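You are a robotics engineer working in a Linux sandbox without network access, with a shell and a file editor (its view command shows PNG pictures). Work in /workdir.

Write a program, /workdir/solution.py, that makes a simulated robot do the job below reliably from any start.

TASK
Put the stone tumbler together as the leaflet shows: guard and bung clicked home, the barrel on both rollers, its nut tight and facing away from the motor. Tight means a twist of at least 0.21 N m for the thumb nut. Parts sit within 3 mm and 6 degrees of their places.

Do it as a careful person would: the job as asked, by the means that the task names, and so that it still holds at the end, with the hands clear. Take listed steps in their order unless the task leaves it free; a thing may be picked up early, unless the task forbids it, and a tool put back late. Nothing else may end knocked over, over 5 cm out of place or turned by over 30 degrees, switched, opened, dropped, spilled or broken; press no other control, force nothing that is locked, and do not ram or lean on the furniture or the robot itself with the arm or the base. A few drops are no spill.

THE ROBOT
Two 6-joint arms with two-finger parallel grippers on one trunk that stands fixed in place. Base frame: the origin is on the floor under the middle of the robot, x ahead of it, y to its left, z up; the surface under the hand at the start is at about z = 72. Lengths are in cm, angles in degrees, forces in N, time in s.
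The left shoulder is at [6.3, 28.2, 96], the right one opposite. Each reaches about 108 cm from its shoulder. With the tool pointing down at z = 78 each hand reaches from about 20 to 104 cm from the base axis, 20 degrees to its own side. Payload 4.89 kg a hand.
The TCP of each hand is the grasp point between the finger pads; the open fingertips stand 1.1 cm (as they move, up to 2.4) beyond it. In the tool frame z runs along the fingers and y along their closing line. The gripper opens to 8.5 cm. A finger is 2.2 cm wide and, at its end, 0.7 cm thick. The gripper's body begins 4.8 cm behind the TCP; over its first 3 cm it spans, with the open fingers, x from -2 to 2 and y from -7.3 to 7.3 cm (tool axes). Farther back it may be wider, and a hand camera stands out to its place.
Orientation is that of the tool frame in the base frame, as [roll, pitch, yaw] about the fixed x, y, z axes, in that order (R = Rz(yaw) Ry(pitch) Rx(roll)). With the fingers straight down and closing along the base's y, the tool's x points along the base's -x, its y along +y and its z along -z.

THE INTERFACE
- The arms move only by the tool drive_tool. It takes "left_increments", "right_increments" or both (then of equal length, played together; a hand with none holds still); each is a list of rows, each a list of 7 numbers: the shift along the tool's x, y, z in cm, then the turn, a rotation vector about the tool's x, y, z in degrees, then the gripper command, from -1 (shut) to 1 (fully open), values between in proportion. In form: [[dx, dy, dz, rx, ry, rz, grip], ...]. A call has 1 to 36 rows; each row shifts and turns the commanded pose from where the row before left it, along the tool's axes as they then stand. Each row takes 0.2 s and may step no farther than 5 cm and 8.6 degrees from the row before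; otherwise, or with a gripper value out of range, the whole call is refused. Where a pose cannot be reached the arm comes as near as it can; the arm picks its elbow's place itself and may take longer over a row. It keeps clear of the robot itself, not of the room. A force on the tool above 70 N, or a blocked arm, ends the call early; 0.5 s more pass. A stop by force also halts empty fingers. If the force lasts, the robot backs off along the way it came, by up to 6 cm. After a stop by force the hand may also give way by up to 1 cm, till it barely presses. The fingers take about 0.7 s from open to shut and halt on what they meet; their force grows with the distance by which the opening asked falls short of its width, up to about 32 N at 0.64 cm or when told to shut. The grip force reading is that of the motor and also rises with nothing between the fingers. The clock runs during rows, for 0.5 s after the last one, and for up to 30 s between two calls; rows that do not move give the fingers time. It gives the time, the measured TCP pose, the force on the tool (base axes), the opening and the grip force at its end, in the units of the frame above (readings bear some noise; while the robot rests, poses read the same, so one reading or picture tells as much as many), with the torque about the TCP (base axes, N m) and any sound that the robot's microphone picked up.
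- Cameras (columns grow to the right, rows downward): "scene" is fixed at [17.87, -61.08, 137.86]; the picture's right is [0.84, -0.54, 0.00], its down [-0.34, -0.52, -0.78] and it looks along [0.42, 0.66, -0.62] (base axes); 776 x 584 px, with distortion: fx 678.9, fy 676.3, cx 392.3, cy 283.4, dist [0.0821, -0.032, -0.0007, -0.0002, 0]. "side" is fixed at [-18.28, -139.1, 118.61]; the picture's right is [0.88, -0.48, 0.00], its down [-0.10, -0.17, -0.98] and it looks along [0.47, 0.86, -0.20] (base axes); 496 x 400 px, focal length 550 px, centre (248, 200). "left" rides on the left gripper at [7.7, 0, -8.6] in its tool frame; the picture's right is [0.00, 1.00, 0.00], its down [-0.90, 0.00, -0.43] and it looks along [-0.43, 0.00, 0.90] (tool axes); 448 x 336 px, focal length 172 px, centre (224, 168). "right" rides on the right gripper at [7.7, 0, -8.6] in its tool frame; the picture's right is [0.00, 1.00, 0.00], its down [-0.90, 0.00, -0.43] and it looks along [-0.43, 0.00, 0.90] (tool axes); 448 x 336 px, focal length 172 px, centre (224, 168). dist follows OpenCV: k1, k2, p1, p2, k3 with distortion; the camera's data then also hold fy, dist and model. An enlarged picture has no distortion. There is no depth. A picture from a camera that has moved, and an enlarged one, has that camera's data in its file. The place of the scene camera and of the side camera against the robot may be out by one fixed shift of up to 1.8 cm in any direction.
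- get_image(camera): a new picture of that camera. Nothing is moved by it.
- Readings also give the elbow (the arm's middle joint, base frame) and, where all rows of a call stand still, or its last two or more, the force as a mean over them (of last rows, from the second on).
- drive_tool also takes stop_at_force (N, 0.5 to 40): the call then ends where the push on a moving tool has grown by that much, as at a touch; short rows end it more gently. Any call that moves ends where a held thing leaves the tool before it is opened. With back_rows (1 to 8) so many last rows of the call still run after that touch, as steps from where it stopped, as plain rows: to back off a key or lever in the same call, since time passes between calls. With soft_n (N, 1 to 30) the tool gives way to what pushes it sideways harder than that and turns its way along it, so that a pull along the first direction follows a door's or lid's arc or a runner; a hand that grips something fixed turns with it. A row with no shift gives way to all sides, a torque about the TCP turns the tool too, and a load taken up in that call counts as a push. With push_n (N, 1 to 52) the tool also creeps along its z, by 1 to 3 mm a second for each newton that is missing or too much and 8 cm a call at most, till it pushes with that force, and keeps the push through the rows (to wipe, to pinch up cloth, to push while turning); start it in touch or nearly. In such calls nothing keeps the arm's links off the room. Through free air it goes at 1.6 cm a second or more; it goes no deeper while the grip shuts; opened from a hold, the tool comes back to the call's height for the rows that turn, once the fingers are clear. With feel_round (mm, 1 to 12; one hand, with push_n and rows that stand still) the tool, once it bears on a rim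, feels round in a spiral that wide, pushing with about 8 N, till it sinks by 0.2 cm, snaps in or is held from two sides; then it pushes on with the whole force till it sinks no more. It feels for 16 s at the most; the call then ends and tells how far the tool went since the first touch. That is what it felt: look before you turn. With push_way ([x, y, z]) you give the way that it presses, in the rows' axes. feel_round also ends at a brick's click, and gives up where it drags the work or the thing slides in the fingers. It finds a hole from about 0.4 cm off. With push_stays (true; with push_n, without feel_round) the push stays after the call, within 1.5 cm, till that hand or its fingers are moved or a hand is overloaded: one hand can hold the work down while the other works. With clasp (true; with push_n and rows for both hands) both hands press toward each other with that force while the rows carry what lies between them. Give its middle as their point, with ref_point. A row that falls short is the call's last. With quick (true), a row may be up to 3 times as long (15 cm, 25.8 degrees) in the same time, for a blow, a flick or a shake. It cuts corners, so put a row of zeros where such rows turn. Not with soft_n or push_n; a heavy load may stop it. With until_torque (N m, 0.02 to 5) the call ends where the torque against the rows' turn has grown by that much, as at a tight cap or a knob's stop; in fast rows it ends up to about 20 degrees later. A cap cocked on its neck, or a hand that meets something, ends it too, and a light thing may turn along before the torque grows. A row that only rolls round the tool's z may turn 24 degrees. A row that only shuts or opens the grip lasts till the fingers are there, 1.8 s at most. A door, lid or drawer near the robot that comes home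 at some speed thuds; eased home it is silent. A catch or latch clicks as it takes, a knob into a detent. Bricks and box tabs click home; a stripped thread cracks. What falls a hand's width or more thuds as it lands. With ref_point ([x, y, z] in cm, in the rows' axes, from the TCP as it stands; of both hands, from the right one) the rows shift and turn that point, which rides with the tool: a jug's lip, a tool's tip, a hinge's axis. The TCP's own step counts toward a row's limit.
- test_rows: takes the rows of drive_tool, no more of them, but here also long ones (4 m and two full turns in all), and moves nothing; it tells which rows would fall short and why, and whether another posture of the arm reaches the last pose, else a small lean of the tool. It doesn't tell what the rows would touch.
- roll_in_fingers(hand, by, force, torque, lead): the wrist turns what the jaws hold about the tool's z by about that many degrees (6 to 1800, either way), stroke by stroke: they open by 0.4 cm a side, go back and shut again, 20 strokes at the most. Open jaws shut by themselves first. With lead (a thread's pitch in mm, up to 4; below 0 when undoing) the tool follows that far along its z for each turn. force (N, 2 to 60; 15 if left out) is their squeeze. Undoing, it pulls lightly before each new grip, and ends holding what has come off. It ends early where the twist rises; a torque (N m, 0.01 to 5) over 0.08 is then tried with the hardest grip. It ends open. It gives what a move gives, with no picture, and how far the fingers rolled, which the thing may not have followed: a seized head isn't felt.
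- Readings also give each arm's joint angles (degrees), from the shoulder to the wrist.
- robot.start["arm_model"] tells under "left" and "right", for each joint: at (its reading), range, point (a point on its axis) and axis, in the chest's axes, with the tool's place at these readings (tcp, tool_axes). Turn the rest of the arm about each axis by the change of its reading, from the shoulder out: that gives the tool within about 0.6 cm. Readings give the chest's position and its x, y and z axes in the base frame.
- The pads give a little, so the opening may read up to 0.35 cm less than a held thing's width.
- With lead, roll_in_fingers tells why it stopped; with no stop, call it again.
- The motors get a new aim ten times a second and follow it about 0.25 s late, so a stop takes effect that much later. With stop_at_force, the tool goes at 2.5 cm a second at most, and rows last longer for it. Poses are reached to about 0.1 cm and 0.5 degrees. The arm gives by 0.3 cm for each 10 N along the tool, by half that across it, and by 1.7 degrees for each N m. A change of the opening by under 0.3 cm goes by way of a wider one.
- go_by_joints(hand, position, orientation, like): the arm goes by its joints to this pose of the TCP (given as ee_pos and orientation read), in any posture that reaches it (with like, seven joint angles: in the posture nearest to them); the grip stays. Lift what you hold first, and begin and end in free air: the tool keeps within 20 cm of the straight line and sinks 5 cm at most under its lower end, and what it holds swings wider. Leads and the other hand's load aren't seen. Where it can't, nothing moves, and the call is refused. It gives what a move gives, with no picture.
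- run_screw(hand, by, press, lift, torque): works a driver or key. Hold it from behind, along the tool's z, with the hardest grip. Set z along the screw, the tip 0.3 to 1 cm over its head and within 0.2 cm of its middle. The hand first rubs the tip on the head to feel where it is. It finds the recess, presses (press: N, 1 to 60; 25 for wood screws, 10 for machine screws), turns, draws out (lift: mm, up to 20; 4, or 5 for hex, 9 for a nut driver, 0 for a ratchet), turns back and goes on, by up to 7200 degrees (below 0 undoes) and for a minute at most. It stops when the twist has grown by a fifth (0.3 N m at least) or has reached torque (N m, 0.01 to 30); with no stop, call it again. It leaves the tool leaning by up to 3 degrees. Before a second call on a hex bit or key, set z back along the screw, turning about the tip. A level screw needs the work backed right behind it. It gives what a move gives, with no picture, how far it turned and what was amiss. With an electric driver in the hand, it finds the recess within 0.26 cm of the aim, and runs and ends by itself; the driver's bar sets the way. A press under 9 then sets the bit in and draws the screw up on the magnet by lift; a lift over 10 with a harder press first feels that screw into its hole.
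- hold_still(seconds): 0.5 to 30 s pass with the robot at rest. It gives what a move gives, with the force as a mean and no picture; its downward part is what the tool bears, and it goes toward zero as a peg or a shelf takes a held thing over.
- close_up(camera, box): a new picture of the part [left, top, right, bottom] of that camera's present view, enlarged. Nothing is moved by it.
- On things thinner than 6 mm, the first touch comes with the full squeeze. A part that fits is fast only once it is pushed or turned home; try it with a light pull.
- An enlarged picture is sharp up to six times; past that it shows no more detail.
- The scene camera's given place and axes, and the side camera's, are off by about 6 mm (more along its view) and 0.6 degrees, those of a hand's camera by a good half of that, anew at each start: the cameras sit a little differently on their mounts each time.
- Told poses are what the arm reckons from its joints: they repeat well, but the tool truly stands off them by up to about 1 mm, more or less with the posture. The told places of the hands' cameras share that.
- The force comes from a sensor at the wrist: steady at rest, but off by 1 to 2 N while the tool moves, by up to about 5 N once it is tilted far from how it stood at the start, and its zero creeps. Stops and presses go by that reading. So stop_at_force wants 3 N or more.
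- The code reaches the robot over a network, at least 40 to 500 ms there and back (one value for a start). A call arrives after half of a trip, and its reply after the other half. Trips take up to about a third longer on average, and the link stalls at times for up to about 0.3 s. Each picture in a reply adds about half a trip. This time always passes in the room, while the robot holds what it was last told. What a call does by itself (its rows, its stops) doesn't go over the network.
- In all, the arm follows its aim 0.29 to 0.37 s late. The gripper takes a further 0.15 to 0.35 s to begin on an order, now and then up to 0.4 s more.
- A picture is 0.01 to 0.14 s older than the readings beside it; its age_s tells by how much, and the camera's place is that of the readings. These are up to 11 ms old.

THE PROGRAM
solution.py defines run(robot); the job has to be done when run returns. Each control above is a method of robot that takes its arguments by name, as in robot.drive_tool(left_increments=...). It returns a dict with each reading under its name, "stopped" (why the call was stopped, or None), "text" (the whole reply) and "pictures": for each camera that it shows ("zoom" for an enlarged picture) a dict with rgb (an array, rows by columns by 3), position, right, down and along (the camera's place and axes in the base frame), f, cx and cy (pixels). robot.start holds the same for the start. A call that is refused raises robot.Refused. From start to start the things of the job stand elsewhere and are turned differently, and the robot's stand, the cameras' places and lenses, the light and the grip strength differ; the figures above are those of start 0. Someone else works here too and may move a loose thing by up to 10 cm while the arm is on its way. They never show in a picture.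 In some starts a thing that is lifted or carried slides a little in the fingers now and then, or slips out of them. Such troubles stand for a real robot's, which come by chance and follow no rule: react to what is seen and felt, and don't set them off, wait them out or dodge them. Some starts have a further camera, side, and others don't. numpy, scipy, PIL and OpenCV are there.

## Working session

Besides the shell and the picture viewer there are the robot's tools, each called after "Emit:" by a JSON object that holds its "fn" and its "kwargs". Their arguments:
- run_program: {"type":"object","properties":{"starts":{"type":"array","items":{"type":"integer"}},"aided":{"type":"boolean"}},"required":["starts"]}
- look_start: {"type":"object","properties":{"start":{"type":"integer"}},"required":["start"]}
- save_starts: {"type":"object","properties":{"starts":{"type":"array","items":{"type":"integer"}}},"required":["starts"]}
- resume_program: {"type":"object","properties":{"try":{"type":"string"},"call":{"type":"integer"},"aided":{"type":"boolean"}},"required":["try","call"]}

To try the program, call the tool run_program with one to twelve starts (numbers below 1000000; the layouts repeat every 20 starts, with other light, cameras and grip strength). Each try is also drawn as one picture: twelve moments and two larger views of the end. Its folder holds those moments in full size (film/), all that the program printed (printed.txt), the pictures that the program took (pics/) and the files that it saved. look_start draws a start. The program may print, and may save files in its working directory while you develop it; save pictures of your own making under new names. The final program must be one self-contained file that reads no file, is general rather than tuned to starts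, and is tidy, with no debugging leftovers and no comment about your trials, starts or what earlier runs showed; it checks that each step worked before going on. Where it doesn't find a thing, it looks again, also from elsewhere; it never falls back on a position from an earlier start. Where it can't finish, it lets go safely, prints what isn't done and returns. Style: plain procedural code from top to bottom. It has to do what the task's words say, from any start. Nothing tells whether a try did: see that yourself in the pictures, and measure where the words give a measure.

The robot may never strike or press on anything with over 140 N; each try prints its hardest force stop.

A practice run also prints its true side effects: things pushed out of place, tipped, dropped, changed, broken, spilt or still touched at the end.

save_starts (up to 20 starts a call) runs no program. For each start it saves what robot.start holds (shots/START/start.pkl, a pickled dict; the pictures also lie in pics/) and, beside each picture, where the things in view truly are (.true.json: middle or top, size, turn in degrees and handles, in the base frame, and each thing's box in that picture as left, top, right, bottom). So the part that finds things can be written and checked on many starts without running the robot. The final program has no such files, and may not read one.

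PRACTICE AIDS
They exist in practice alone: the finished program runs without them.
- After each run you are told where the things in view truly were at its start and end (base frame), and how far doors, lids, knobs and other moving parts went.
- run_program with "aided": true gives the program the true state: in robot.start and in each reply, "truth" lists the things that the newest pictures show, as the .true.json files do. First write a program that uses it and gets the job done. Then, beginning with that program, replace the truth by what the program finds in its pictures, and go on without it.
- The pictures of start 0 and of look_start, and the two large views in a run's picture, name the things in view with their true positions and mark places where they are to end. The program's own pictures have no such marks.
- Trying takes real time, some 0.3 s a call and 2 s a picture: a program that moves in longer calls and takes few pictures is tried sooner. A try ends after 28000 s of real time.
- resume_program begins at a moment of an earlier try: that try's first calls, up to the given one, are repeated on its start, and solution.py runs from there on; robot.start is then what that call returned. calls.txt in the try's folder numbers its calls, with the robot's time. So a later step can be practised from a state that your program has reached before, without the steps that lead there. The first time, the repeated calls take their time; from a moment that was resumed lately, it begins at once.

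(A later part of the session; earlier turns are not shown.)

```bash
cd /workdir/w
cd ../runs; for s in 48 49 50 51 52 53 54 55 56 57 58 59; do echo "== $s: $(grep -E 'twist' 026_start$s/log.txt | awk '{printf "%s ",$3}') | $(grep AXIAL 026_start$s/log.txt | tail -1 | cut -d'{' -f2)"; grep -E "While|Stopped|anyhow|set down|left the tool" 026_start$s/log.txt | cut -c1-150 | head -9; done
```

```text
== 48: 0.11 0.13 0.07 0.14 0.12 0.22 0.19 0.24 0.38  | 'geared roller': -0.03, 'plain roller': -0.13, 'barrel': 0.02}
[469] anyhow lid [ 76.1  -40.84  73.23] 0.71 [0.71 0.8 ]
== 49: 0.28 0.32  | 'geared roller': 0.04, 'plain roller': -0.09, 'barrel': 0.01}
[207] set down block 4 [-0.01 -0.05 -0.01] 29.70 45
[216] anyhow block 4 [58.79 18.49 80.66] 89.78 [0.   0.3  0.   0.32 0.   0.31 0.   0.26]
[220] anyhow block 4 [43.99 35.84 73.4 ] 0.00 [0.87 0.87 0.24 0.36 0.39 0.49 0.65 0.66]
[307] set down plain roller [ 0.05 -0.02 -0.01] 0.00 0
[316] anyhow plain roller [35.99 39.82 73.2 ] 90.00 [0.8 0.8]
[362] anyhow guard [44.74 22.95 75.19] 2.15 [0.78 0.86 0.24 0.27 0.21 0.18 0.27 0.32 0.26 0.25]
== 50:  | 
[95] anyhow block 1 [67.03 -8.23 73.42] 0.00 [0.98 0.98 0.31 0.45 0.33 0.33 0.74 0.76]
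[295] set down plain roller [ 0.08  0.03 -0.04] 0.10 90
While fitting the plain roller: the left arm cannot reach [25.5 44.8 99.4].
While fitting the plain roller: the left arm cannot reach [25.9 44.4 99.4].
While fitting the plain roller: the left arm cannot reach [25.9 44.8 99.4].
While fitting the plain roller: the left arm cannot reach [25.9 44.8 99.4].
While fitting the plain roller: the left arm cannot reach [25.9 44.8 99.4].
Stopped: the plain roller could not be fitted. Not fitted: plain roller, guard, barrel, bung, lid, nut.
== 51:  | 'geared roller': -0.03, 'plain roller': 0.12, 'barrel': -0.46}
While fitting the barrel: the barrel does not lie in its place.
[412] anyhow barrel [61.7  -1.88 76.69] 90.00 [0.07 0.19 0.14 0.19]
[416] anyhow barrel [69.88 -0.64 76.68] 90.00 [0.13 0.14 0.15 0.15]
[421] anyhow barrel [67.46 -7.24 80.47] 62.42 [0.11 0.14 0.17 0.35]
[426] anyhow barrel [61.61  4.69 76.68] 90.00 [0.19 0.18 0.3  0.3 ]
[431] anyhow barrel [59.03 -8.29 76.44] 95.62 [0.18 0.22 0.24 0.43]
[454] anyhow barrel [58.94 -4.96 76.68] 90.00 [0.07 0.2  0.27 0.29]
[459] anyhow barrel [59.2  -8.31 76.12] 93.50 [0.17 0.17 0.29 0.39]
While fitting the barrel: the barrel is not to be seen.
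== 52: 0.09 0.13 0.11 0.17 0.21 0.26 0.25 0.41  | 'geared roller': -0.02, 'plain roller': -0.11, 'barrel': -0.12}
== 53: 0.25 0.25 0.35  | 'geared roller': -0.02, 'plain roller': 0.01, 'barrel': 0.09}
== 54: 0.02 0.02 0.03 0.02 0.01 0.03 0.01 0.02 0.02 0.02 0.03 0.03 0.03 0.01 0.04 0.01 0.02 0.02 0.01 0.02 0.03 0.02 0.03 0.03 0.02 0.03 0.03 0.03 0.04 0.03 0.02 0.02 0.01 0.02 0.03 0.04 0.02 0.03 0.02 0.02 0.02 0.02 0.03 0.02 0.03 0.02 0.03 0.02 0.02 0.03 0.04 0.02 0.03 0.04 0.04 0.02 0.02 0.03 0.03 0.04 0.02 0.03 0.04 0.05 0.05 0.05 0.03 0.04 0.04 0.04 0.04 0.03 0.03 0.04 0.03 0.02 0.04 0.04 0.05 0.03 0.03 0.02 0.04 0.03 0.02 0.02 0.04 0.01 0.03 0.03 0.03 0.02 0.03 0.03 0.02 0.02 0.02 0.02 0.03 0.01 0.02 0.03 0.03 0.02 0.02 0.02 0.02 0.02 0.02 0.02 0.03 0.03 0.02 0.03 0.04 0.02 0.04 0.03 0.02 0.03 0.03 0.02 0.02 0.03 0.01 0.02 0.02 0.02 0.03 0.01 0.02 0.03 0.03 0.01 0.03 0.01 0.03 0.02 0.02 0.02 0.02 0.03 0.02 0.03 0.01 0.02 0.01 0.01 0.02 0.01 0.03 0.03 0.03 0.05 0.08 0.10 0.08 0.09 0.17 0.18 0.18 0.22 0.35  | 'geared roller': 0.13, 'plain roller': -0.03, 'barrel': 0.09}
[618]   drive_tool: stopped in row 2 (left hand): the held thing left the tool; the commanded pose is now the  []
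== 55: 0.23 0.25 0.21 0.30  | 'geared roller': 0.07, 'plain roller': 0.13, 'barrel': 0.25}
== 56: 0.15 0.20 0.19 0.22 0.25 0.21 0.16 0.20 0.12 0.12 0.16 0.07 0.07 -0.00 0.04 0.21 0.26 0.25 0.21 0.21 0.16 0.13 0.10 0.04 -0.00 0.21 0.28 0.20 0.18 0.20 0.19 0.14 0.11 0.08 0.00 0.11 0.29 0.28  | 'geared roller': 0.02, 'plain roller': -0.06, 'barrel': 0.03}
[418]   drive_tool: stopped in row 17 (right hand): the held thing left the tool; the commanded pose is now th []
While fitting the bung: the bung slipped out of the fingers.
[432] anyhow bung [52.59 -8.67 73.85] 0.00 [0.86 0.86 0.39 0.53]
== 57: 0.11 0.15 0.17 0.25 0.39  | 'geared roller': 0.18, 'plain roller': -0.11, 'barrel': 0.13}
== 58: 0.13 0.10 0.15 0.22 0.24 0.30  | 'geared roller': 0.07, 'plain roller': 0.03, 'barrel': 0.13}
== 59: 0.08 0.11 0.13 0.15 0.12 0.19 0.21 0.26 0.29 0.34  | 'geared roller': 0.27, 'plain roller': -0.11, 'barrel': 0.07}
[364]   drive_tool: stopped in row 15 (right hand): the held thing left the tool; the commanded pose is now th []
While fitting the barrel: the barrel slipped out of the fingers.
[376] anyhow barrel [ 56.16 -14.17  77.12] 0.00 [0.89 0.94 0.16 0.18]
```

```bash
cd /workdir/runs; f() { grep -v -E "match|\] frame \[|options" 026_start$1/log.txt | sed -n "/$2/,/$3/p" | cut -c1-150 | head -$4; }; echo 51; f 51 "== guard" "While" 30; echo 54; f 54 "== lid" "twist" 32 | grep -v AXIAL; echo 55; f 55 "twist" "== nut" 20;  echo 56; f 56 "torque grew" "== nut" 60 | grep -v -E "twist 0.[01]|AXIAL"
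```

```text
51
== guard done at call 335, clock 625.4 real 531
[342]      FRAME [60.6, 1.4, 76.7] -86.0
[342] swung 6.00 6.36 [ 6.8  1.4 -0.2] [-0.09 -0.27 -0.42]
[348] frame located [-0.28  0.04 -0.  ] [ 0.    0.   -0.83] 0.79
[348] bend 6.97
[365] gripped barrel 1.04 0.90 23.50 0.00
[369]      TRUTH barrel in hand off [-0.14 -0.18  0.23] at [60.8, -5.1, 85.1] yaw -175.0 tilt 90 (believed 90)
[375] held barrel [-0.07 -0.16  0.27] [ 0.16 -0.18  0.  ] 0.97
[376]      TRUTH barrel in hand off [-0.13 -0.   -0.18] at [60.8, -3.0, 82.9] yaw -174.0 tilt 86 (believed 90)
[383] barrel from above [-0.05 -0.05  0.71] 0.74
[387] lowered [ 0.02 -0.06  0.36]
[388]      AXIAL {'geared roller': -0.03, 'plain roller': 0.12, 'barrel': -0.46}
[388]      TRUTH barrel  off [ 0.03 -0.38 -0.45] at [60.9, -3.3, 82.1] yaw -176.0 tilt 90 (believed 90)
[391] sight barrel [ 0.   -0.1   0.36] 0.91
[395] barrel from above [ 0.04 -0.5  -0.14] 0.98
While fitting the barrel: the barrel does not lie in its place.
54
== lid done at call 501, clock 989.1 real 849
[517] gripped nut 2.95 2.90 24.80 0.00
[531] touch [ 0.05 -0.   -0.02] [0.3 0.4 0.6] 8.51
[533] holding [0.11 0.04 0.12] [4.5 0.3 2.1] 8.24 4.50
[536] held nut [-0.03 -0.13  0.09] [-0. -0. -0.] 0.83
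[545] entered [-0.06 -0.07 -0.61] [-0.09 -0.09  2.96]
[546] turned [-0.29 -0.02 -0.08] [ 2.3 -3.4 -3.8] [-3. 58.  0. 75. 42. 12. 60.]
[550] stroke [-0.44 -0.02  0.06] [-0.09 -0.09  0.17] -0.09 60.10 [42. 12. 59.] [ 0.9 -0.2  0.1] 8.15
[555] stroke [ 0.24 -0.09  0.38] [ 0.   -0.    0.04] -0.06 60.00 [41. 12. 58.] [ 1.6 -0.2  0.6] 8.15
[560] stroke [-1.5  -0.4   0.15] [-0.02 -0.01  0.04] -0.07 59.90 [42. 12. 59.] [ 1.5 -0.6  1. ] 8.15
[565] stroke [ 0.34  0.2  -0.07] [0.01 0.   0.04] -0.08 59.90 [43. 12. 60.] [2.1 0.2 1.2] 8.15
[570] stroke [-0.54  0.15  0.06] [-0.01  0.    0.04] -0.07 60.00 [42. 12. 59.] [2.2 0.  1.8] 8.15
[575] stroke [0.88 0.51 0.03] [0.01 0.01 0.04] -0.08 60.10 [43. 12. 60.] [ 1.9 -0.3  1.7] 8.15
[580] stroke [ 0.09 -0.06  0.3 ] [ 0.   -0.    0.04] -0.09 59.90 [43. 12. 60.] [2.2 0.2 1.6] 8.12
[585] stroke [-0.11 -0.64  0.58] [-0.   -0.01  0.04] -0.09 59.90 [42. 12. 59.] [ 2.5 -0.4  1.8] 8.12
[590] stroke [-0.06  0.2   0.3 ] [-0.    0.    0.04] -0.10 60.10 [43. 12. 60.] [2.1 0.  1.8] 8.12
[595] stroke [0.36 0.44 0.12] [0.01 0.01 0.04] -0.08 60.00 [43. 12. 60.] [ 2.1 -0.2  2.2] 8.12
[600] stroke [ 0.09 -0.18  0.51] [ 0.   -0.    0.04] -0.08 59.80 [42. 12. 59.] [2.1 0.3 1.6] 8.12
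[605] stroke [0.2  0.11 0.16] [0.   0.   0.04] -0.08 60.30 [43. 12. 60.] [2.1 0.1 1.9] 8.12
[610] stroke [0.12 0.65 0.13] [0.   0.01 0.04] -0.08 60.00 [42. 12. 59.] [2.  0.2 1.9] 8.12
[615] stroke [0.36 0.1  0.34] [0.01 0.   0.04] -0.09 60.00 [42. 12. 59.] [2.2 0.4 1.6] 8.12
[618]   drive_tool: stopped in row 2 (left hand): the held thing left the tool; the commanded pose is now the  []
[621]   twist 0.02 -57.00 2.92 [2.1 0.2 0.7]
55
[634]   twist 0.23 61.00 2.88 [ 1.1 -0.2  0.1]
[636] stroke [ 0.09  0.05 -0.44] [0.   0.   0.04] 0.12 61.10 [46. 11. 61.] [ 0.3  0.  -0.3] 8.21
[638]      AXIAL {'geared roller': 0.07, 'plain roller': 0.13, 'barrel': 0.25}
[641]   twist 0.25 -57.20 2.88 [1.1 0.7 0.6]
[642]   twist 0.21 -54.30 2.93 [1.7 1.4 0.3]
[643]   twist 0.30 -51.20 2.93 [1.  0.3 2.1]
[653] barrel from above [-0.   -0.   -0.09] 0.94
[658] sight nut [ 0.04 -0.11 -0.39] 0.89
== nut done at call 660, clock 1347.4 real 1529
56
[672]   drive_tool: stopped in row 10 (right hand): the torque grew by the amount asked; the commanded pose is []
[676]   twist 0.20 43.90 2.89 [ 0.8 -1.1  0.3]
[678]   twist 0.22 49.50 2.93 [ 1. -1.  0.]
[679]   twist 0.25 52.40 2.93 [ 1.2 -0.9  0.2]
[680]   twist 0.21 55.50 2.93 [ 1.  -0.8  0.3]
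[682]   twist 0.20 61.70 2.96 [ 1.3 -1.   0.1]
[684] stroke [-0.28 -0.26  0.33] [-0.   -0.    0.04] 0.01 62.10 [48. 12. 63.] [ 0.3 -0.8 -0.1] 8.44
[694]   twist -0.00 -42.00 2.96 [ 0.  -0.9 -0.1]
[696]   twist 0.21 -36.50 2.89 [ 0.9 -1.2 -0.2]
[697]   twist 0.26 -33.60 2.93 [ 1.4 -1.4  0.4]
[698]   twist 0.25 -30.50 2.96 [ 0.7 -1.6  0.2]
[699]   twist 0.21 -27.50 2.96 [ 0.9 -1.3  0.4]
[700]   twist 0.21 -24.50 3.00 [ 1.  -1.6  0.5]
[705]   twist -0.00 -8.90 2.93 [ 0.  -1.  -0.2]
[706]   twist 0.21 -6.40 2.89 [ 1.1 -1.5  0.4]
[707]   twist 0.28 -3.50 2.93 [ 1.4 -1.6  0.2]
[708]   twist 0.20 -0.69 2.96 [ 1.1 -1.4  0.4]
[710]   twist 0.20 5.70 3.00 [ 1.  -1.3  0.1]
[717]   twist 0.29 26.40 2.89 [ 1.3 -1.5  0.3]
[718]   twist 0.28 29.40 2.93 [ 1.6 -1.6  0. ]
[728] barrel from above [ 0.01 -0.03 -0.1 ] 0.97
[733] sight nut [ 0.05 -0.06 -0.25] 0.93
== nut done at call 735, clock 1659.1 real 1981
```

```bash
cd /workdir/runs; for s in 48 52 53 55 57 58 59; do echo "$s: $(grep -E 'barrel from above' 026_start$s/log.txt | sed 's/.*above//' | tr '\n' ' ')"; echo "   $(grep -E 'seat .* roller' 026_start$s/log.txt | sed 's/.*roller//' | cut -c1-22| tr '\n' ' ') $(grep AXIAL 026_start$s/log.txt | head -1 | cut -d'{' -f2) $(grep ' bend ' 026_start$s/log.txt)"; done; grep "== " 026_start52/log.txt | awk '{printf "%s:%s ",$2,$NF}'; nproc
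```

```text
48:  [ 0.15 -0.07  0.82] 0.96  [-0.01 -0.05 -0.13] 0.97  [-0.04  0.19 -0.13] 0.93  [-0.01  0.14 -0.15] 0.91  [-0.01  0.08 -0.13] 0.90  [-0.02  0.04 -0.15] 0.91 
    [-0.02 -0.04 -0.  ] [  [ 0.   -0.01  0.01] [  'geared roller': -0.14, 'plain roller': -0.11, 'barrel': -0.09} [350] bend 7.97
52:  [-0.06  0.09  0.86] 0.94  [ 0.04  0.04 -0.11] 0.95  [ 0.03 -0.01 -0.13] 0.96 
    [-0.02 -0.02 -0.  ] [  [ 0.08 -0.01  0.01] [  'geared roller': -0.04, 'plain roller': 0.01, 'barrel': -0.03} [345] bend 7.23
53:  [ 0.01 -0.1   0.72] 0.97  [-0.01 -0.02 -0.11] 0.97  [-0.01  0.14 -0.14] 0.96  [-0.02  0.09 -0.15] 0.96  [-0.01  0.11 -0.15] 0.97  [-0.02 -0.01 -0.12] 0.94 
    [0.   0.03 0.01] [0.0  [-0.01 -0.   -0.  ] [  'geared roller': 0.07, 'plain roller': 0.04, 'barrel': 0.09} [336] bend 7.33
55:  [ 0.22 -0.25  0.79] 0.94  [-0.05 -0.15 -0.08] 0.95  [-0.   -0.   -0.09] 0.94 
    [ 0.01 -0.01  0.01] [  [ 0.03 -0.04  0.01] [  'geared roller': 0.02, 'plain roller': 0.03, 'barrel': -0.09} [345] bend 5.70
57:  [-0.01 -0.17  0.73] 0.92  [ 0.   -0.02 -0.08] 0.91  [ 0.02  0.06 -0.1 ] 0.94 
    [-0.01 -0.02 -0.  ] [  [ 0.04 -0.1  -0.01] [  'geared roller': 0.08, 'plain roller': -0.11, 'barrel': 0.04} [343] bend 7.96
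58:  [ 0.04 -0.16  0.73] 0.93  [ 0.    0.01 -0.14] 0.95  [-0.07  0.31 -0.14] 0.93  [-0.04  0.19 -0.12] 0.92  [-0.05  0.13 -0.12] 0.89  [-0.03  0.14 -0.13] 0.94 
    [-0.02  0.02 -0.01] [  [-0.06  0.07 -0.  ] [  'geared roller': 0.14, 'plain roller': 0.15, 'barrel': 0.13} [338] bend 7.14
59:  [-0.14 -0.05  0.78] 0.95  [ 0.01  0.03 -0.1 ] 0.96  [-0.02 -0.01 -0.14] 0.96 
    [ 0.04  0.06 -0.01] [  [ 0.04 -0.07  0.01] [  'geared roller': 0.07, 'plain roller': 0.01, 'barrel': 0.07} [345] bend 6.83
survey:150 block:198 block:247 block:294 block:341 geared:392 plain:443 guard:501 barrel:610 bung:736 lid:884 nut:1522 2
```

```bash
cd /workdir; ls; ls w w/src; wc -l w/src/*.py; cat w/build.sh; cat w/ed.py; cat w/dev.py; nproc
```

```text
__pycache__
pics
runs
shots
solution.py
start0
w
w:
build.sh
cal0_left.npy
cfg.json
dev.py
e1.py
e2.py
e3.py
ed.py
g1.py
g2.py
g3.py
g4.py
lib0.py
m1.png
m2.png
montage.py
off.py
ov.sh
src
src_bak_ctx
t1.py
t2.py
t3.py
truth.py
vis0.py

w/src:
a_base.py
b_shapes.py
c_motion.py
d_vision.py
e_finding.py
f_handling.py
g_steps.py
h_level.py
z_run.py
   70 w/src/a_base.py
  191 w/src/b_shapes.py
  173 w/src/c_motion.py
  163 w/src/d_vision.py
  342 w/src/e_finding.py
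  207 w/src/f_handling.py
  100 w/src/g_steps.py
  274 w/src/h_level.py
   71 w/src/z_run.py
 1591 total
#!/bin/bash
# usage: build.sh [resume_run after] [until]
cd /workdir
python - "$@" <<'P'
import sys,json,pickle
a=sys.argv[1:]; c={}
if len(a)>=2:
    c=dict(resume=a[0],after=a[1]); print('resume call',pickle.load(open(f"runs/{a[0]}/ck_{a[1].replace(' ','')}.pkl",'rb'))[0]); a=a[2:]
if a: c['script' if a[0].endswith('.py') else 'until']=a[0]
json.dump(c,open('w/cfg.json','w'))
P
cat w/src/*.py w/dev.py > solution.py; python -m pyflakes solution.py 2>/dev/null | head; python -m py_compile solution.py
def sub(f,a,b,n=1):
    f='/workdir/w/'+f; s=open(f).read(); assert s.count(a)>=1,(f,a); open(f,'w').write(s.replace(a,b) if n==0 else s.replace(a,b,n))
def between(f,a,b,new):
    f='/workdir/w/'+f; s=open(f).read(); i=s.index(a); j=s.index(b,i) if b else len(s); open(f,'w').write(s[:i]+new+s[j:])


# ---- development only
import pickle, os, json, traceback, time
np.set_printoptions(precision=2, suppress=True, linewidth=200)
CFG = json.load(open('/workdir/w/cfg.json'))
T0 = time.time(); SHOWN = []; TRUE = {}
import builtins
LOG = open('log.txt', 'w')
def print(*a, **k): builtins.print(*a, file=LOG, flush=True)
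def note(*items, show=None):
    out = [f"{i:.2f}" if isinstance(i, float) else str(i).replace('\n', ' | ') for i in items]
    if show:
        form, pose, view = show
        im = cv2.resize(view['rgb'], None, fx=1.5, fy=1.5, interpolation=cv2.INTER_CUBIC)
        pts, px, n = visible_edges(form, pose, view)
        if len(px):
            off, cl = edge_offsets(view, px, n, 4)
            for q, o, c in zip(px, off, cl):
                cv2.circle(im, tuple(np.round(((q + .5) * 1.5 - .5) * 8).astype(int)), 10, (0, 255, 0) if c > .3 and abs(o) < 1.5 else (255, 0, 255), -1, cv2.LINE_AA, 3)
        os.makedirs('ov', exist_ok=True)
        tag = f"{state['robot'].count:03d}_{len(SHOWN)}"; SHOWN.append(tag)
        cv2.imwrite(f'ov/{tag}.jpg', im[..., ::-1])
        pickle.dump(dict(view={k: v for k, v in view.items() if k != 'tones'}, pose=pose, items=out,
                         state={k: v for k, v in state.items() if k in ('poses', 'held', 'mount_error', 'table_tint', 'frame', 'mount', 'table_edge')}), open(f'ov/{tag}.pkl', 'wb'))
    print(f"[{state['robot'].count}]", *out, flush=True)
NAMES = {'tumbler barrel': 'barrel', 'geared roller': 'geared roller', 'plain roller': 'plain roller', 'rubber bung': 'bung', 'barrel lid': 'lid', 'thumb nut': 'nut', 'gear guard': 'guard', 'tumbler frame': 'frame', 'bearing block': 'block', 'roller cradle': 'cradle'}
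def watch(r):
    if TRUE.get('lines', 0) > 150: raise SystemError('too many surprises')
    """aided runs: report what the truth says when it differs from the program's belief"""
    if 'right_ee_pos' not in r or 'poses' not in state: return
    T = [t for t in r.get('truth', []) if t['name'] in NAMES]
    tools = {h: (vec(*r[h + '_ee_pos']), Rotation.from_euler('xyz', r[h + '_orientation'], degrees=True).as_matrix()) for h in HANDS}
    fr = [t for t in T if t['name'] == 'tumbler frame']
    if fr:
        new = vec(*fr[0]['centre'][:2], 72), turn(z=wrapped(fr[0]['yaw'] + 90, 180))
        if 'F' not in TRUE or np.linalg.norm(new[0] - TRUE['F'][0]) > .15: print(f"[{state['robot'].count}]      FRAME", fr[0]['centre'], fr[0]['yaw'])
        TRUE['F'] = new
    ys = {NAMES[t['name']]: round(float(local(TRUE['F'], vec(*t['centre']))[1] + (3.15 if 'gear' in t['name'] else 4.25)), 2) for t in T * ('F' in TRUE) if t['name'] in ('tumbler barrel', 'geared roller', 'plain roller') and t['centre'][2] > 77.3 and t['tilt'] > 80 and t['centre'][2] < 82.3}
    if 'barrel' in ys and any(abs(TRUE.get('y' + n, 9) - y) > .06 for n, y in ys.items()):
        TRUE.update({'y' + n: y for n, y in ys.items()}); print(f"[{state['robot'].count}]      AXIAL", ys)
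    for name in state['poses']:
        c = [t for t in T if name.startswith(NAMES[t['name']])]
        if not c or (name in state.get('fitted', []) + ['frame'] and state['readings'].get('left_grip_width', 0) < 6.6 and state['grip']['left'] == -1 and 'left' not in state['held']) or (name.startswith('block') and len(c) < 4 and not any(n == name for n, _ in state['held'].values())): continue
        hand = [h for h, (n, _) in state['held'].items() if n == name]
        pose = compose(tools[hand[0]], state['held'][hand[0]][1]) if hand else state['poses'][name]
        mid = placed(pose, FORMS[name]['middle'])
        t = min(c, key=lambda t: np.linalg.norm(t['centre'] - mid)); d = t['centre'] - mid
        if hand: d = d @ tools[hand[0]][1]
        tilt = angle_between(pose[1][:, 2], UP)
        last = TRUE.get(name, (np.zeros(3), 0))
        if np.linalg.norm(d - last[0]) > (0.3 if hand else 0.9) or abs(t['tilt'] - tilt - last[1]) > 3.5:
            print(f"[{state['robot'].count}]      TRUTH {name} {'in hand' if hand else ''} off {d} at {t['centre']} yaw {t['yaw']} tilt {t['tilt']} (believed {tilt:.0f})")
            TRUE['lines'] = TRUE.get('lines', 0) + 1; TRUE[name] = d, t['tilt'] - tilt
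class Proxy:
    def __init__(self, robot, count): self.robot, self.count, self.start, self.Refused = robot, count, robot.start, robot.Refused
    def __getattr__(self, name):
        def call(**k):
            r = getattr(self.robot, name)(**k); self.count += 1
            if name not in ('close_up', 'get_image') and any(not l.startswith(('clock', 'left', 'right', 'chest')) and 'changed by as much as was asked' not in l for l in r['text'].split('\n') if l):
                print(f"[{self.count}]   {name}:", str(r.get('stopped'))[:90], [l[:200] for l in r['text'].split('\n') if not l.startswith(('clock', 'left', 'right', 'chest', 'stopped in'))])
            watch(r)
            return r
        return call
def save(name):
    pickle.dump((state['robot'].count, {k: v for k, v in state.items() if k != 'robot'}), open(f'ck_{name.replace(" ", "")}.pkl', 'wb'))
    print(f"== {name} done at call {state['robot'].count}, clock {state['readings']['clock']} real {time.time() - T0:.0f}", flush=True)
real_run, real_attempt, real_survey, real_begin = run, attempt, survey, begin
class Enough(BaseException): pass
def begin(robot):
    if CFG.get('resume'):
        count, saved = pickle.load(open(f"/workdir/runs/{CFG['resume']}/ck_{CFG['after'].replace(' ', '')}.pkl", 'rb'))
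        names = ['survey'] + list(STEPS)
        state.update(dict(fitted=names[1:names.index(CFG['after']) + 1], missed=[], steadying=False, level=False), **saved); state['robot'] = Proxy(robot, count)
    else:
        real_begin(Proxy(robot, 0))
def survey():
    if not CFG.get('resume'):
        real_survey(); save('survey')
    if CFG.get('script'):
        exec(open(CFG['script']).read(), globals()); raise Enough
def attempt(name, step):
    if name in state['fitted']: return
    real_attempt(name, step); save(name)
    if name == CFG.get('until'): raise Enough
def run(robot):
    try:
        real_run(robot)
    except Enough:
        pass
    except Exception:
        traceback.print_exc(file=LOG); LOG.flush(); builtins.print('CRASH', traceback.format_exc().splitlines()[-1])
    builtins.print('DONE' if len(state['fitted']) == 11 else 'NOT DONE', state['robot'].count, 'calls', round(time.time() - T0), 's')
2
```

```bash
cd /workdir/w/src; cat a_base.py b_shapes.py c_motion.py
```

```text
"""Builds the stone tumbler in the leaflet's order: blocks, rollers, guard, barrel, bung, lid, nut.

Lengths are in cm and angles in degrees. A pose is a pair (position, rotation matrix).
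Parts are found by colour and measured by fitting their edges in the hand cameras' pictures.
"""
import warnings
from functools import cache

import cv2
import numpy as np
from scipy.optimize import least_squares
from scipy.spatial.transform import Rotation

warnings.filterwarnings("ignore", "Gimbal lock")

HANDS = ("left", "right")
UP = np.array([0.0, 0.0, 1.0])
EYE = np.eye(3)
DOWN = np.diag([-1.0, 1.0, -1.0])   # fingers down, camera on the robot's side
TABLE_Z = 72.0

state = {}                          # the robot, its last readings and all that has been measured


class Trouble(Exception):
    """A step that cannot be finished."""


# ---------------------------------------------------------------- poses

def vec(*values):
    return np.array(values, float)


def turn(x=0.0, y=0.0, z=0.0):
    """The rotation matrix of a rotation vector."""
    return Rotation.from_rotvec([x, y, z], degrees=True).as_matrix()


def turn_between(first, second):
    """The rotation vector from one orientation to another, in the axes of the first."""
    return Rotation.from_matrix(first.T @ second).as_rotvec(degrees=True)


def compose(outer, inner):
    return outer[0] + outer[1] @ inner[0], outer[1] @ inner[1]


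def inverse(pose):
    return -pose[1].T @ pose[0], pose[1].T


def shifted(pose, by):
    return pose[0] + by, pose[1]


def ahead(pose, distance):
    return pose[0] + distance * pose[1][:, 2], pose[1]


def heading(direction):
    return np.degrees(np.arctan2(direction[1], direction[0]))


def wrapped(angle, period=360.0):
    return (angle + period / 2) % period - period / 2


def angle_between(a, b):
    return np.degrees(np.arctan2(np.linalg.norm(np.cross(a, b)), a @ b))


# ---------------------------------------------------------------- shapes
# A shape has solids, which hide and block things, and edges, which show in pictures.
# A solid is a box (x0, x1, y0, y1, z0, z1) or a drum about z (radius, z0, z1).
# An edge is a set of rows (point, direction).

def line(a, b, count=10):
    a, b = vec(*a), vec(*b)
    steps = np.linspace(0.12, 0.88, count)[:, None]
    return np.hstack([a + steps * (b - a), np.tile((b - a) / np.linalg.norm(b - a), (count, 1))])


def loop(corners, count=10):
    return np.vstack([line(a, b, count) for a, b in zip(corners, corners[1:] + corners[:1])])


def rectangle(x0, x1, y0, y1, z, count=10):
    return loop([(x0, y0, z), (x1, y0, z), (x1, y1, z), (x0, y1, z)], count)


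def uprights(x0, x1, y0, y1, z0, z1, count=10):
    return np.vstack([line((x, y, z0), (x, y, z1), count) for x in (x0, x1) for y in (y0, y1)])


def circle(radius, z, count=60):
    a = np.linspace(0, 2 * np.pi, count, endpoint=False)
    c, s = np.cos(a), np.sin(a)
    return np.c_[radius * c, radius * s, np.full(count, z), -s, c, np.zeros(count)]


def skin(solids, step):
    """Points on the surfaces of solids."""
    points = []
    for solid in solids:
        spans = [np.linspace(a, b, 2 + int((b - a) / step)) for a, b in zip(solid[-2::-2], solid[::-2])][::-1]
        if len(solid) == 6:
            cells = np.stack(np.meshgrid(*spans), -1).reshape(-1, 3)
            points.append(cells[((cells == solid[0::2]) | (cells == solid[1::2])).any(1)])
        else:
            points += [circle(solid[0], z, 4 + int(6 * solid[0] / step))[:, :3] for z in spans[0]]
    return np.vstack(points)


def shape(solids, edges, outlines=()):
    """Outlines are the drums whose sides count as edges."""
    points = skin(solids, max(0.8, np.abs(np.concatenate(solids)).max() / 12))
    middle = (points.min(0) + points.max(0)).round(1) / 2
    return {"solids": solids, "edges": np.vstack(edges), "outlines": outlines, "skin": points,
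            "middle": middle, "radius": np.linalg.norm(points - middle, axis=1).max()}


# The frame's axes: from the middle of its underside, x across it and y toward the motor.
SOCKETS = [(3.2, 3.25), (-3.2, 3.25), (3.2, -11.75), (-3.2, -11.75)]
RIM_Z, SOCKET_FLOOR_Z, DECK_Z = 4.3, 3.6, 3.0
ROLLER_Y, ROLLER_Z = -4.25, 5.5
BARREL_Y, BARREL_Z = 0.75, 10.1

FRAME = shape(
    [(-7, 7, -14.25, 14.25, 0, DECK_Z), (-6, 6, 8, 14, DECK_Z, 9.5)],
    [rectangle(x - a, x + a, y - b, y + b, RIM_Z, count)
     for x, y in SOCKETS for a, b, count in ((1.545, 1.145, 12), (1.26, 0.87, 5))])

BLOCK_PROFILE = [(-1.2, 0), (1.2, 0), (1.2, 2.65), (0.65, 2.65), (0.46, 2.3), (0.46, 1.53),
                 (-0.46, 1.53), (-0.46, 2.3), (-0.65, 2.65), (-1.2, 2.65)]
BLOCK = shape(
    [(-1.2, 1.2, -0.8, 0.8, 0, 1.53), (0.46, 1.2, -0.8, 0.8, 0, 2.3), (-1.2, -0.46, -0.8, 0.8, 0, 2.3),
     (0.65, 1.2, -0.8, 0.8, 0, 2.65), (-1.2, -0.65, -0.8, 0.8, 0, 2.65)],
    [line((a[0], y, a[1]), (b[0], y, b[1]), 2 + int(6 * np.hypot(a[0] - b[0], a[1] - b[1])))
     for y in (-0.8, 0.8) for a, b in zip(BLOCK_PROFILE, BLOCK_PROFILE[1:] + BLOCK_PROFILE[:1])]
    + [line((x, -0.8, z), (x, 0.8, z)) for x, z in BLOCK_PROFILE if z != 2.3])

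# The guard is open toward +y; its wall at -y has a slot for the shaft.
GUARD = shape(
    [(-3.1, 3.1, -1.45, 1.45, 4.7, 4.95), (-3.1, -2.85, -1.45, 1.45, 0, 4.95), (2.85, 3.1, -1.45, 1.45, 0, 4.95),
     (-3.1, 3.1, -1.45, -1.15, 0, 4.95), (-0.8, 0.8, -1.31, 0.79, 4.95, 6.5)],
    [rectangle(-3.1, 3.1, -1.45, 1.45, 4.95, 14), uprights(-3.1, 3.1, -1.45, 1.45, 0, 4.95),
     rectangle(-0.8, 0.8, -1.31, 0.79, 6.5, 7),
     line((-3.1, -1.45, 0), (-1.4, -1.45, 0), 5), line((-0.22, -1.45, 0), (3.1, -1.45, 0), 8)]
    + [line((x, -1.45, 0), (x, 1.45, 0), 8) for x in (-3.1, 3.1)]
    + [line((x, -1.45, 0), (x, -1.45, 3.2), 8) for x in (-1.4, -0.22)])

ROLLER_EDGES = [circle(1.09, 6.41, 30), circle(1.09, -6.41, 30), circle(0.38, -8.78, 12)]
PLAIN = shape([(1.1, -6.4, 6.4), (0.4, -8.8, 8.8)], ROLLER_EDGES + [circle(0.38, 8.78, 12)],
              [(1.09, -6.4, 6.4), (0.39, -8.8, -6.4), (0.39, 6.4, 8.8)])
GEARED = shape([(1.1, -6.4, 6.4), (0.4, -8.8, 11), (1.8, 10, 10.8)],
               ROLLER_EDGES + [circle(1.8, 10, 24), circle(1.8, 10.8, 24)],
               [(1.09, -6.4, 6.4), (0.39, -8.8, -6.4), (0.39, 6.4, 10)])
GEAR = shape(GEARED["solids"], [circle(1.8, 10, 36), circle(1.8, 10.8, 36)])

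BARREL = shape([(4.49, 0, 8.78), (3.89, 8.78, 10)],
               [circle(4.49, 0), circle(4.49, 8.78), circle(3.89, 10), circle(3.6, 10)],
               [(4.49, 0, 8.78), (3.89, 8.78, 10)])
BUNG = shape([(3.42, 0, 0.8), (3.88, 0.8, 1.1), (0.9, 1.1, 2.17), (0.4, 2.17, 3.5)],
             [circle(3.88, 0.8), circle(3.88, 1.1, 90), circle(0.9, 2.17, 30)], [(0.38, 2.3, 3.5)])
LID = shape([(4.245, 0, 1.2), (1.78, 1.2, 2.5)],
            [circle(4.245, 0), circle(4.245, 1.2, 90), circle(1.78, 2.5, 40), circle(0.46, 2.5, 24)],
            [(1.78, 1.2, 2.5)])
NUT = shape([(1.44, 0, 1.58)], [circle(1.44, 0, 41), circle(1.44, 1.58, 61), circle(0.445, 1.58, 30)],
            [(1.48, 0, 1.58)])

CRADLE = shape([(-5.5, 5.5, -5.5, 5.5, 0, 0.8), (-5.5, 5.5, 4, 5.5, 0, 2.4), (-5.5, 5.5, -5.5, -4, 0, 2.4)],
               [rectangle(-5.5, 5.5, -5.5, 5.5, 0.8)])
# The leaflet's axes: from the middle of its front edge on the table, z up its leaning face and x into the stand.
LEAFLET_LEAN = 27.0
LEAFLET = shape([(0, 17.5, -21, 21, 0, 12), (0, 14.5, -21, 21, 12, 18), (0, 10, -21, 21, 18, 24), (0, 5, -21, 21, 24, 30)],
                [line((0, -25, 0), (0, 25, 0), 40), line((0, -21, 0), (0, -21, 12), 20), line((0, 21, 0), (0, 21, 12), 20)])

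# The walls' axes: from the far left corner of the table.
WALLS = shape([(0, 5, -120, 0, 0, 50), (-80, 0, 0, 5, 0, 50)], [line((0, 0, 0), (0, -120, 0))])

BLOCKS = ["block 1", "block 2", "block 3", "block 4"]
ROLLERS = ["geared roller", "plain roller"]
FORMS = {"walls": WALLS, "leaflet": LEAFLET, "frame": FRAME, "cradle": CRADLE, "barrel": BARREL, "guard": GUARD,
         "lid": LID, "bung": BUNG, "geared roller": GEARED, "plain roller": PLAIN, "nut": NUT,
         **dict.fromkeys(BLOCKS, BLOCK)}
PARTS = list(FORMS)[4:]

# Where the parts end, in the frame's axes.
LYING = turn(z=90) @ turn(y=90)
PLACES = {**{name: (vec(x, y, SOCKET_FLOOR_Z), EYE) for name, (x, y) in zip(BLOCKS, SOCKETS)},
          "geared roller": (vec(-3.2, ROLLER_Y, ROLLER_Z), LYING), "plain roller": (vec(3.2, ROLLER_Y, ROLLER_Z), LYING),
          "guard": (vec(-2.42, 6.42, DECK_Z), EYE),
          **{name: (vec(0, BARREL_Y - along, BARREL_Z), turn(x=90))
             for name, along in (("barrel", 0), ("bung", 9.2), ("lid", 9.5), ("nut", 12.0))}}


def fingertip(opening):
    """How far the fingertips stand beyond the TCP at an opening."""
    return np.sqrt(5.75 ** 2 - (opening / 2 - 0.55) ** 2) - 3.3


def finger_solids(opening):
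    """Pads, their backs, knuckles and links, in the tool's axes."""
    w, tip = opening / 2, fingertip(opening)
    one = [(-1.1, 1.1, w, w + 0.7, tip - 3.8, tip), (-0.8, 0.8, w, w + 1.35, tip - 3.8, tip - 0.6),
           (-1.4, 1.4, w, w + 2.4, tip - 4.6, tip - 3.8), (-1.5, 1.5, w, w + 3.4, tip - 6, tip - 4.4),
           (-2, 2, min(w, 1.2), 5 + 0.6 * w, tip - 8, tip - 6), (-2, 2, 0, 6.4 + 0.3 * w, tip - 11.5, -5.6)]
    return one + [(x0, x1, -y1, -y0, z0, z1) for x0, x1, y0, y1, z0, z1 in one]


@cache
def hand_skin(opening):
    """Points on the fingers, the gripper, its camera and the wrist, in the tool's axes."""
    fingers = finger_solids(opening)
    return np.vstack([skin(fingers[0:4] + fingers[6:10], 0.6),
                      skin(fingers[4:6] + fingers[10:12] + [(4, 10.5, -3, 3, -13, -6.2), (5, -28, -9)], 1.5)])


def hidden(solids, points, eye, margin=0.03):
    """Which of the points the solids, shrunk by the margin, hide from the eye."""
    ray = eye - points
    ray = np.where(abs(ray) < 1e-9, 1e-9, ray)
    covered = np.zeros(len(points), bool)
    for solid in solids:
        if len(solid) == 6:
            a = (vec(*solid[0::2]) + margin - points) / ray
            b = (vec(*solid[1::2]) - margin - points) / ray
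            enter, leave = np.minimum(a, b).max(1), np.maximum(a, b).min(1)
        else:
            radius, z0, z1 = solid
            a, b = (z0 + margin - points[:, 2]) / ray[:, 2], (z1 - margin - points[:, 2]) / ray[:, 2]
            pace = (ray[:, :2] ** 2).sum(1)
            nearest = -(points[:, :2] * ray[:, :2]).sum(1) / pace
            miss = ((points[:, :2] + nearest[:, None] * ray[:, :2]) ** 2).sum(1)
            half = np.sqrt(np.maximum((radius - margin) ** 2 - miss, 0) / pace)
            enter = np.maximum(np.minimum(a, b), nearest - half)
            leave = np.minimum(np.maximum(a, b), nearest + half)
        covered |= np.maximum(enter, 0) < np.minimum(leave, 1)
    return covered


def distance_to(solids, points):
    """Each point's distance from the nearest solid, below zero inside."""
    nearest = np.full(len(points), np.inf)
    for solid in solids:
        if len(solid) == 6:
            gaps = np.maximum(vec(*solid[0::2]) - points, points - vec(*solid[1::2]))
        else:
            gaps = np.c_[np.hypot(points[:, 0], points[:, 1]) - solid[0],
                         np.maximum(solid[1] - points[:, 2], points[:, 2] - solid[2])]
        nearest = np.minimum(nearest, np.linalg.norm(np.maximum(gaps, 0), axis=1) + np.minimum(gaps.max(1), 0))
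    return nearest


def local(pose, points):
    return (points - pose[0]) @ pose[1]


def placed(pose, points):
    return pose[0] + points @ pose[1].T


# ---------------------------------------------------------------- moving the arms

def tool(hand):
    readings = state["readings"]
    return (vec(*readings[hand + "_ee_pos"]),
            Rotation.from_euler("xyz", readings[hand + "_orientation"], degrees=True).as_matrix())


def opening(hand):
    return state["readings"][hand + "_grip_width"]


def force(hand):
    return vec(*state["readings"][hand + "_contact_force"])


def twist(hand):
    return vec(*state["readings"][hand + "_moment"]) @ tool(hand)[1][:, 2]


def take_readings(readings):
    """Keeps a reply, counts the clicks in it and carries along what the hands hold."""
    state["readings"] = readings
    state["clicks"] += any(sound in str(readings.get("heard")) for sound in ("snap", "click"))
    for hand, (name, in_hand) in list(state["held"].items()):
        state["poses"][name] = compose(tool(hand), in_hand)
        if opening(hand) < 0.3 or f"({hand} hand): the held thing left" in str(readings["stopped"]):
            del state["held"][hand]
            raise Trouble(f"the {name} slipped out of the fingers")


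def drive(hand, rows, **options):
    """Plays rows of six numbers with the hand's present grip. Tells why it stopped, if it did."""
    for first in range(0, len(rows), 36):
        increments = [[*map(float, row), state["grip"][hand]] for row in rows[first:first + 36]]
        take_readings(state["robot"].drive_tool(**{hand + "_increments": increments}, **options))
        if state["readings"]["stopped"]:
            break
    return state["readings"]["stopped"]


def still(count):
    return [np.zeros(6)] * count


def rows_through(poses, pace=4.0, spin=8.0):
    """Rows along straight lines through the poses, starting and ending softly."""
    rows = []
    for (p0, r0), (p1, r1) in zip(poses, poses[1:]):
        rotation = turn_between(r0, r1)
        count = max(1, int(np.ceil(max(np.linalg.norm(p1 - p0) / pace, np.linalg.norm(rotation) / spin))))
        shares = np.ones(count) if count < 2 else np.r_[0.35, 0.65, np.ones(count - 2), 0.65, 0.35]
        for share in shares / count:
            rows.append(np.r_[r0.T @ (p1 - p0) * share, rotation * share])
            r0 = r0 @ turn(*rotation * share)
    return rows


def move(hand, *poses, pace=4.0, exact=False):
    """Moves through the poses and settles at the last; with exact, corrects what is left over."""
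    for _ in range(4 if exact else 2):
        stopped = drive(hand, rows_through([tool(hand), *poses], pace) + still(2))
        if stopped:
            raise Trouble(f"the {hand} arm was stopped: {stopped}")
        poses = poses[-1:]
        off = np.linalg.norm(tool(hand)[0] - poses[0][0])
        askew = np.linalg.norm(turn_between(tool(hand)[1], poses[0][1]))
        if off < (0.025 if exact else 0.25) and askew < (0.25 if exact else 1.0):
            break
    if off > 1.5:
        raise Trouble(f"the {hand} arm cannot reach {np.round(poses[0][0], 1)}")


def feel_to(hand, pose, limit=5.0, pace=0.15):
    """Goes slowly to a pose, unless it meets something. Tells how much of the way is left."""
    drive(hand, rows_through([tool(hand), pose], pace) + still(1), stop_at_force=limit)
    return np.linalg.norm(tool(hand)[0] - pose[0])


def back_off(hand, distance, pace=1.0):
    move(hand, ahead(tool(hand), -distance), pace=pace)


def let_go(hand, width, distance=6.0):
    state["held"].pop(hand, None)
    set_opening(hand, width)
    back_off(hand, distance)


def set_grip(hand, width):
    """Sets the opening that the next rows ask for."""
    state["grip"][hand] = float(np.clip(width / 4.25 - 1, -1, 1))


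def set_opening(hand, width):
    set_grip(hand, width)
    drive(hand, still(1))
    drive(hand, still(2))


def arm_at(hand, pose):
    """The arm's posture at a tool pose: the heading of its plane, the wrist's bend and roll, and the wrist's three joints."""
    x, _, z = pose[1].T
    wrist, offset = pose[0] - 24.2 * z, 13.4 if hand == "right" else -13.4
    span = wrist[:2] - state["base"][hand]
    bearing = heading(span) - np.degrees(np.arcsin(np.clip(offset / np.linalg.norm(span), -1, 1)))
    normal = turn(z=bearing)[:, 1]
    link = np.cross(z, normal) / max(np.linalg.norm(np.cross(z, normal)), 1e-6)
    return {"bearing": bearing, "bend": angle_between(z, normal), "roll": heading((-x @ link, x @ np.cross(z, link))),
            "joints": np.array([wrist, wrist - 10 * link, wrist - 10 * link - offset * normal])}


def reaches(hand, pose):
    """Tells whether the arm reaches a pose with its wrist clear of the table, the walls and the leaflet."""
    arm = arm_at(hand, pose)
    stretch = np.linalg.norm(arm["joints"][2] - vec(*state["base"][hand], state["shoulder_z"]))
    return (15 < stretch < 79 and abs(arm["roll"]) < 168 and 20 < arm["bend"] < 160
            and arm["joints"][:, 2].min() > TABLE_Z + 8
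            and all(distance_to(FORMS[name]["solids"], local(state["poses"][name], arm["joints"])).min() > 6
                    for name in ("walls", "leaflet") if name in state["poses"]))


def clearance(points, but=(), enough=3.0):
    """How near the points come to any known thing."""
    middle = (points.min(0) + points.max(0)) / 2
    size = np.linalg.norm(points - middle, axis=1).max()
    return min([distance_to(FORMS[name]["solids"], local(pose, points)).min()
                for name, pose in state["poses"].items() if name not in but
                and np.linalg.norm(middle_of(name) - middle) < size + FORMS[name]["radius"] + enough] + [enough])


def middle_of(name):
    return placed(state["poses"][name], FORMS[name]["middle"])


def way_over(hand, pose, height):
    """Up to a height, across and down to a pose, rolling the wrist the way that its range allows."""
    start = tool(hand)
    first = vec(*start[0][:2], max(start[0][2], height)), start[1]
    last = vec(*pose[0][:2], max(pose[0][2], height)), pose[1]
    rolls = arm_at(hand, first)["roll"], arm_at(hand, last)["roll"]
    if abs(rolls[0] - rolls[1]) < 120 and np.linalg.norm(turn_between(first[1], last[1])) < 100:
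        return [first, last]
    middle = (first[0] + last[0]) / 2
    return [first, (middle, turn(z=np.mean(rolls) + arm_at(hand, (middle, DOWN))["bearing"]) @ DOWN), last]


def travel(hand, pose, exact=False):
    """Goes to a pose over all that stands on the table, with the other arm out of the way."""
    park(HANDS[hand == "left"])
    state["parked"].discard(hand)
    points, but = hand_skin(opening(hand))[::3], []
    if hand in state["held"]:
        name, in_hand = state["held"][hand]
        points, but = np.vstack([points, placed(in_hand, FORMS[name]["skin"])]), [name]
    near = np.linalg.norm((pose[0] - tool(hand)[0])[:2]) < 3 and np.linalg.norm(turn_between(tool(hand)[1], pose[1])) < 20
    lowest = 0 if near else TABLE_Z + 11.5 + points[:, 2].max()
    for height in max(lowest, min(pose[0][2], tool(hand)[0][2])) + np.arange(0, 30, 3):
        way = way_over(hand, pose, height)
        passed = [(p0 + share * (p1 - p0), r0 @ turn(*share * turn_between(r0, r1)))
                  for (p0, r0), (p1, r1) in zip(way, way[1:]) for share in np.linspace(0, 1, 16)]
        if all(clearance(placed(step, points), but) > 1.2 for step in passed):
            break
    move(hand, *way, pose, pace=3.0 if but else 4.0, exact=exact)


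def park(hand):
    if hand not in state["parked"]:
        pose = vec(34, 35 if hand == "left" else -50, TABLE_Z + 34), DOWN
        state["parked"].add(hand)
        move(hand, *way_over(hand, pose, pose[0][2] - 4))
```

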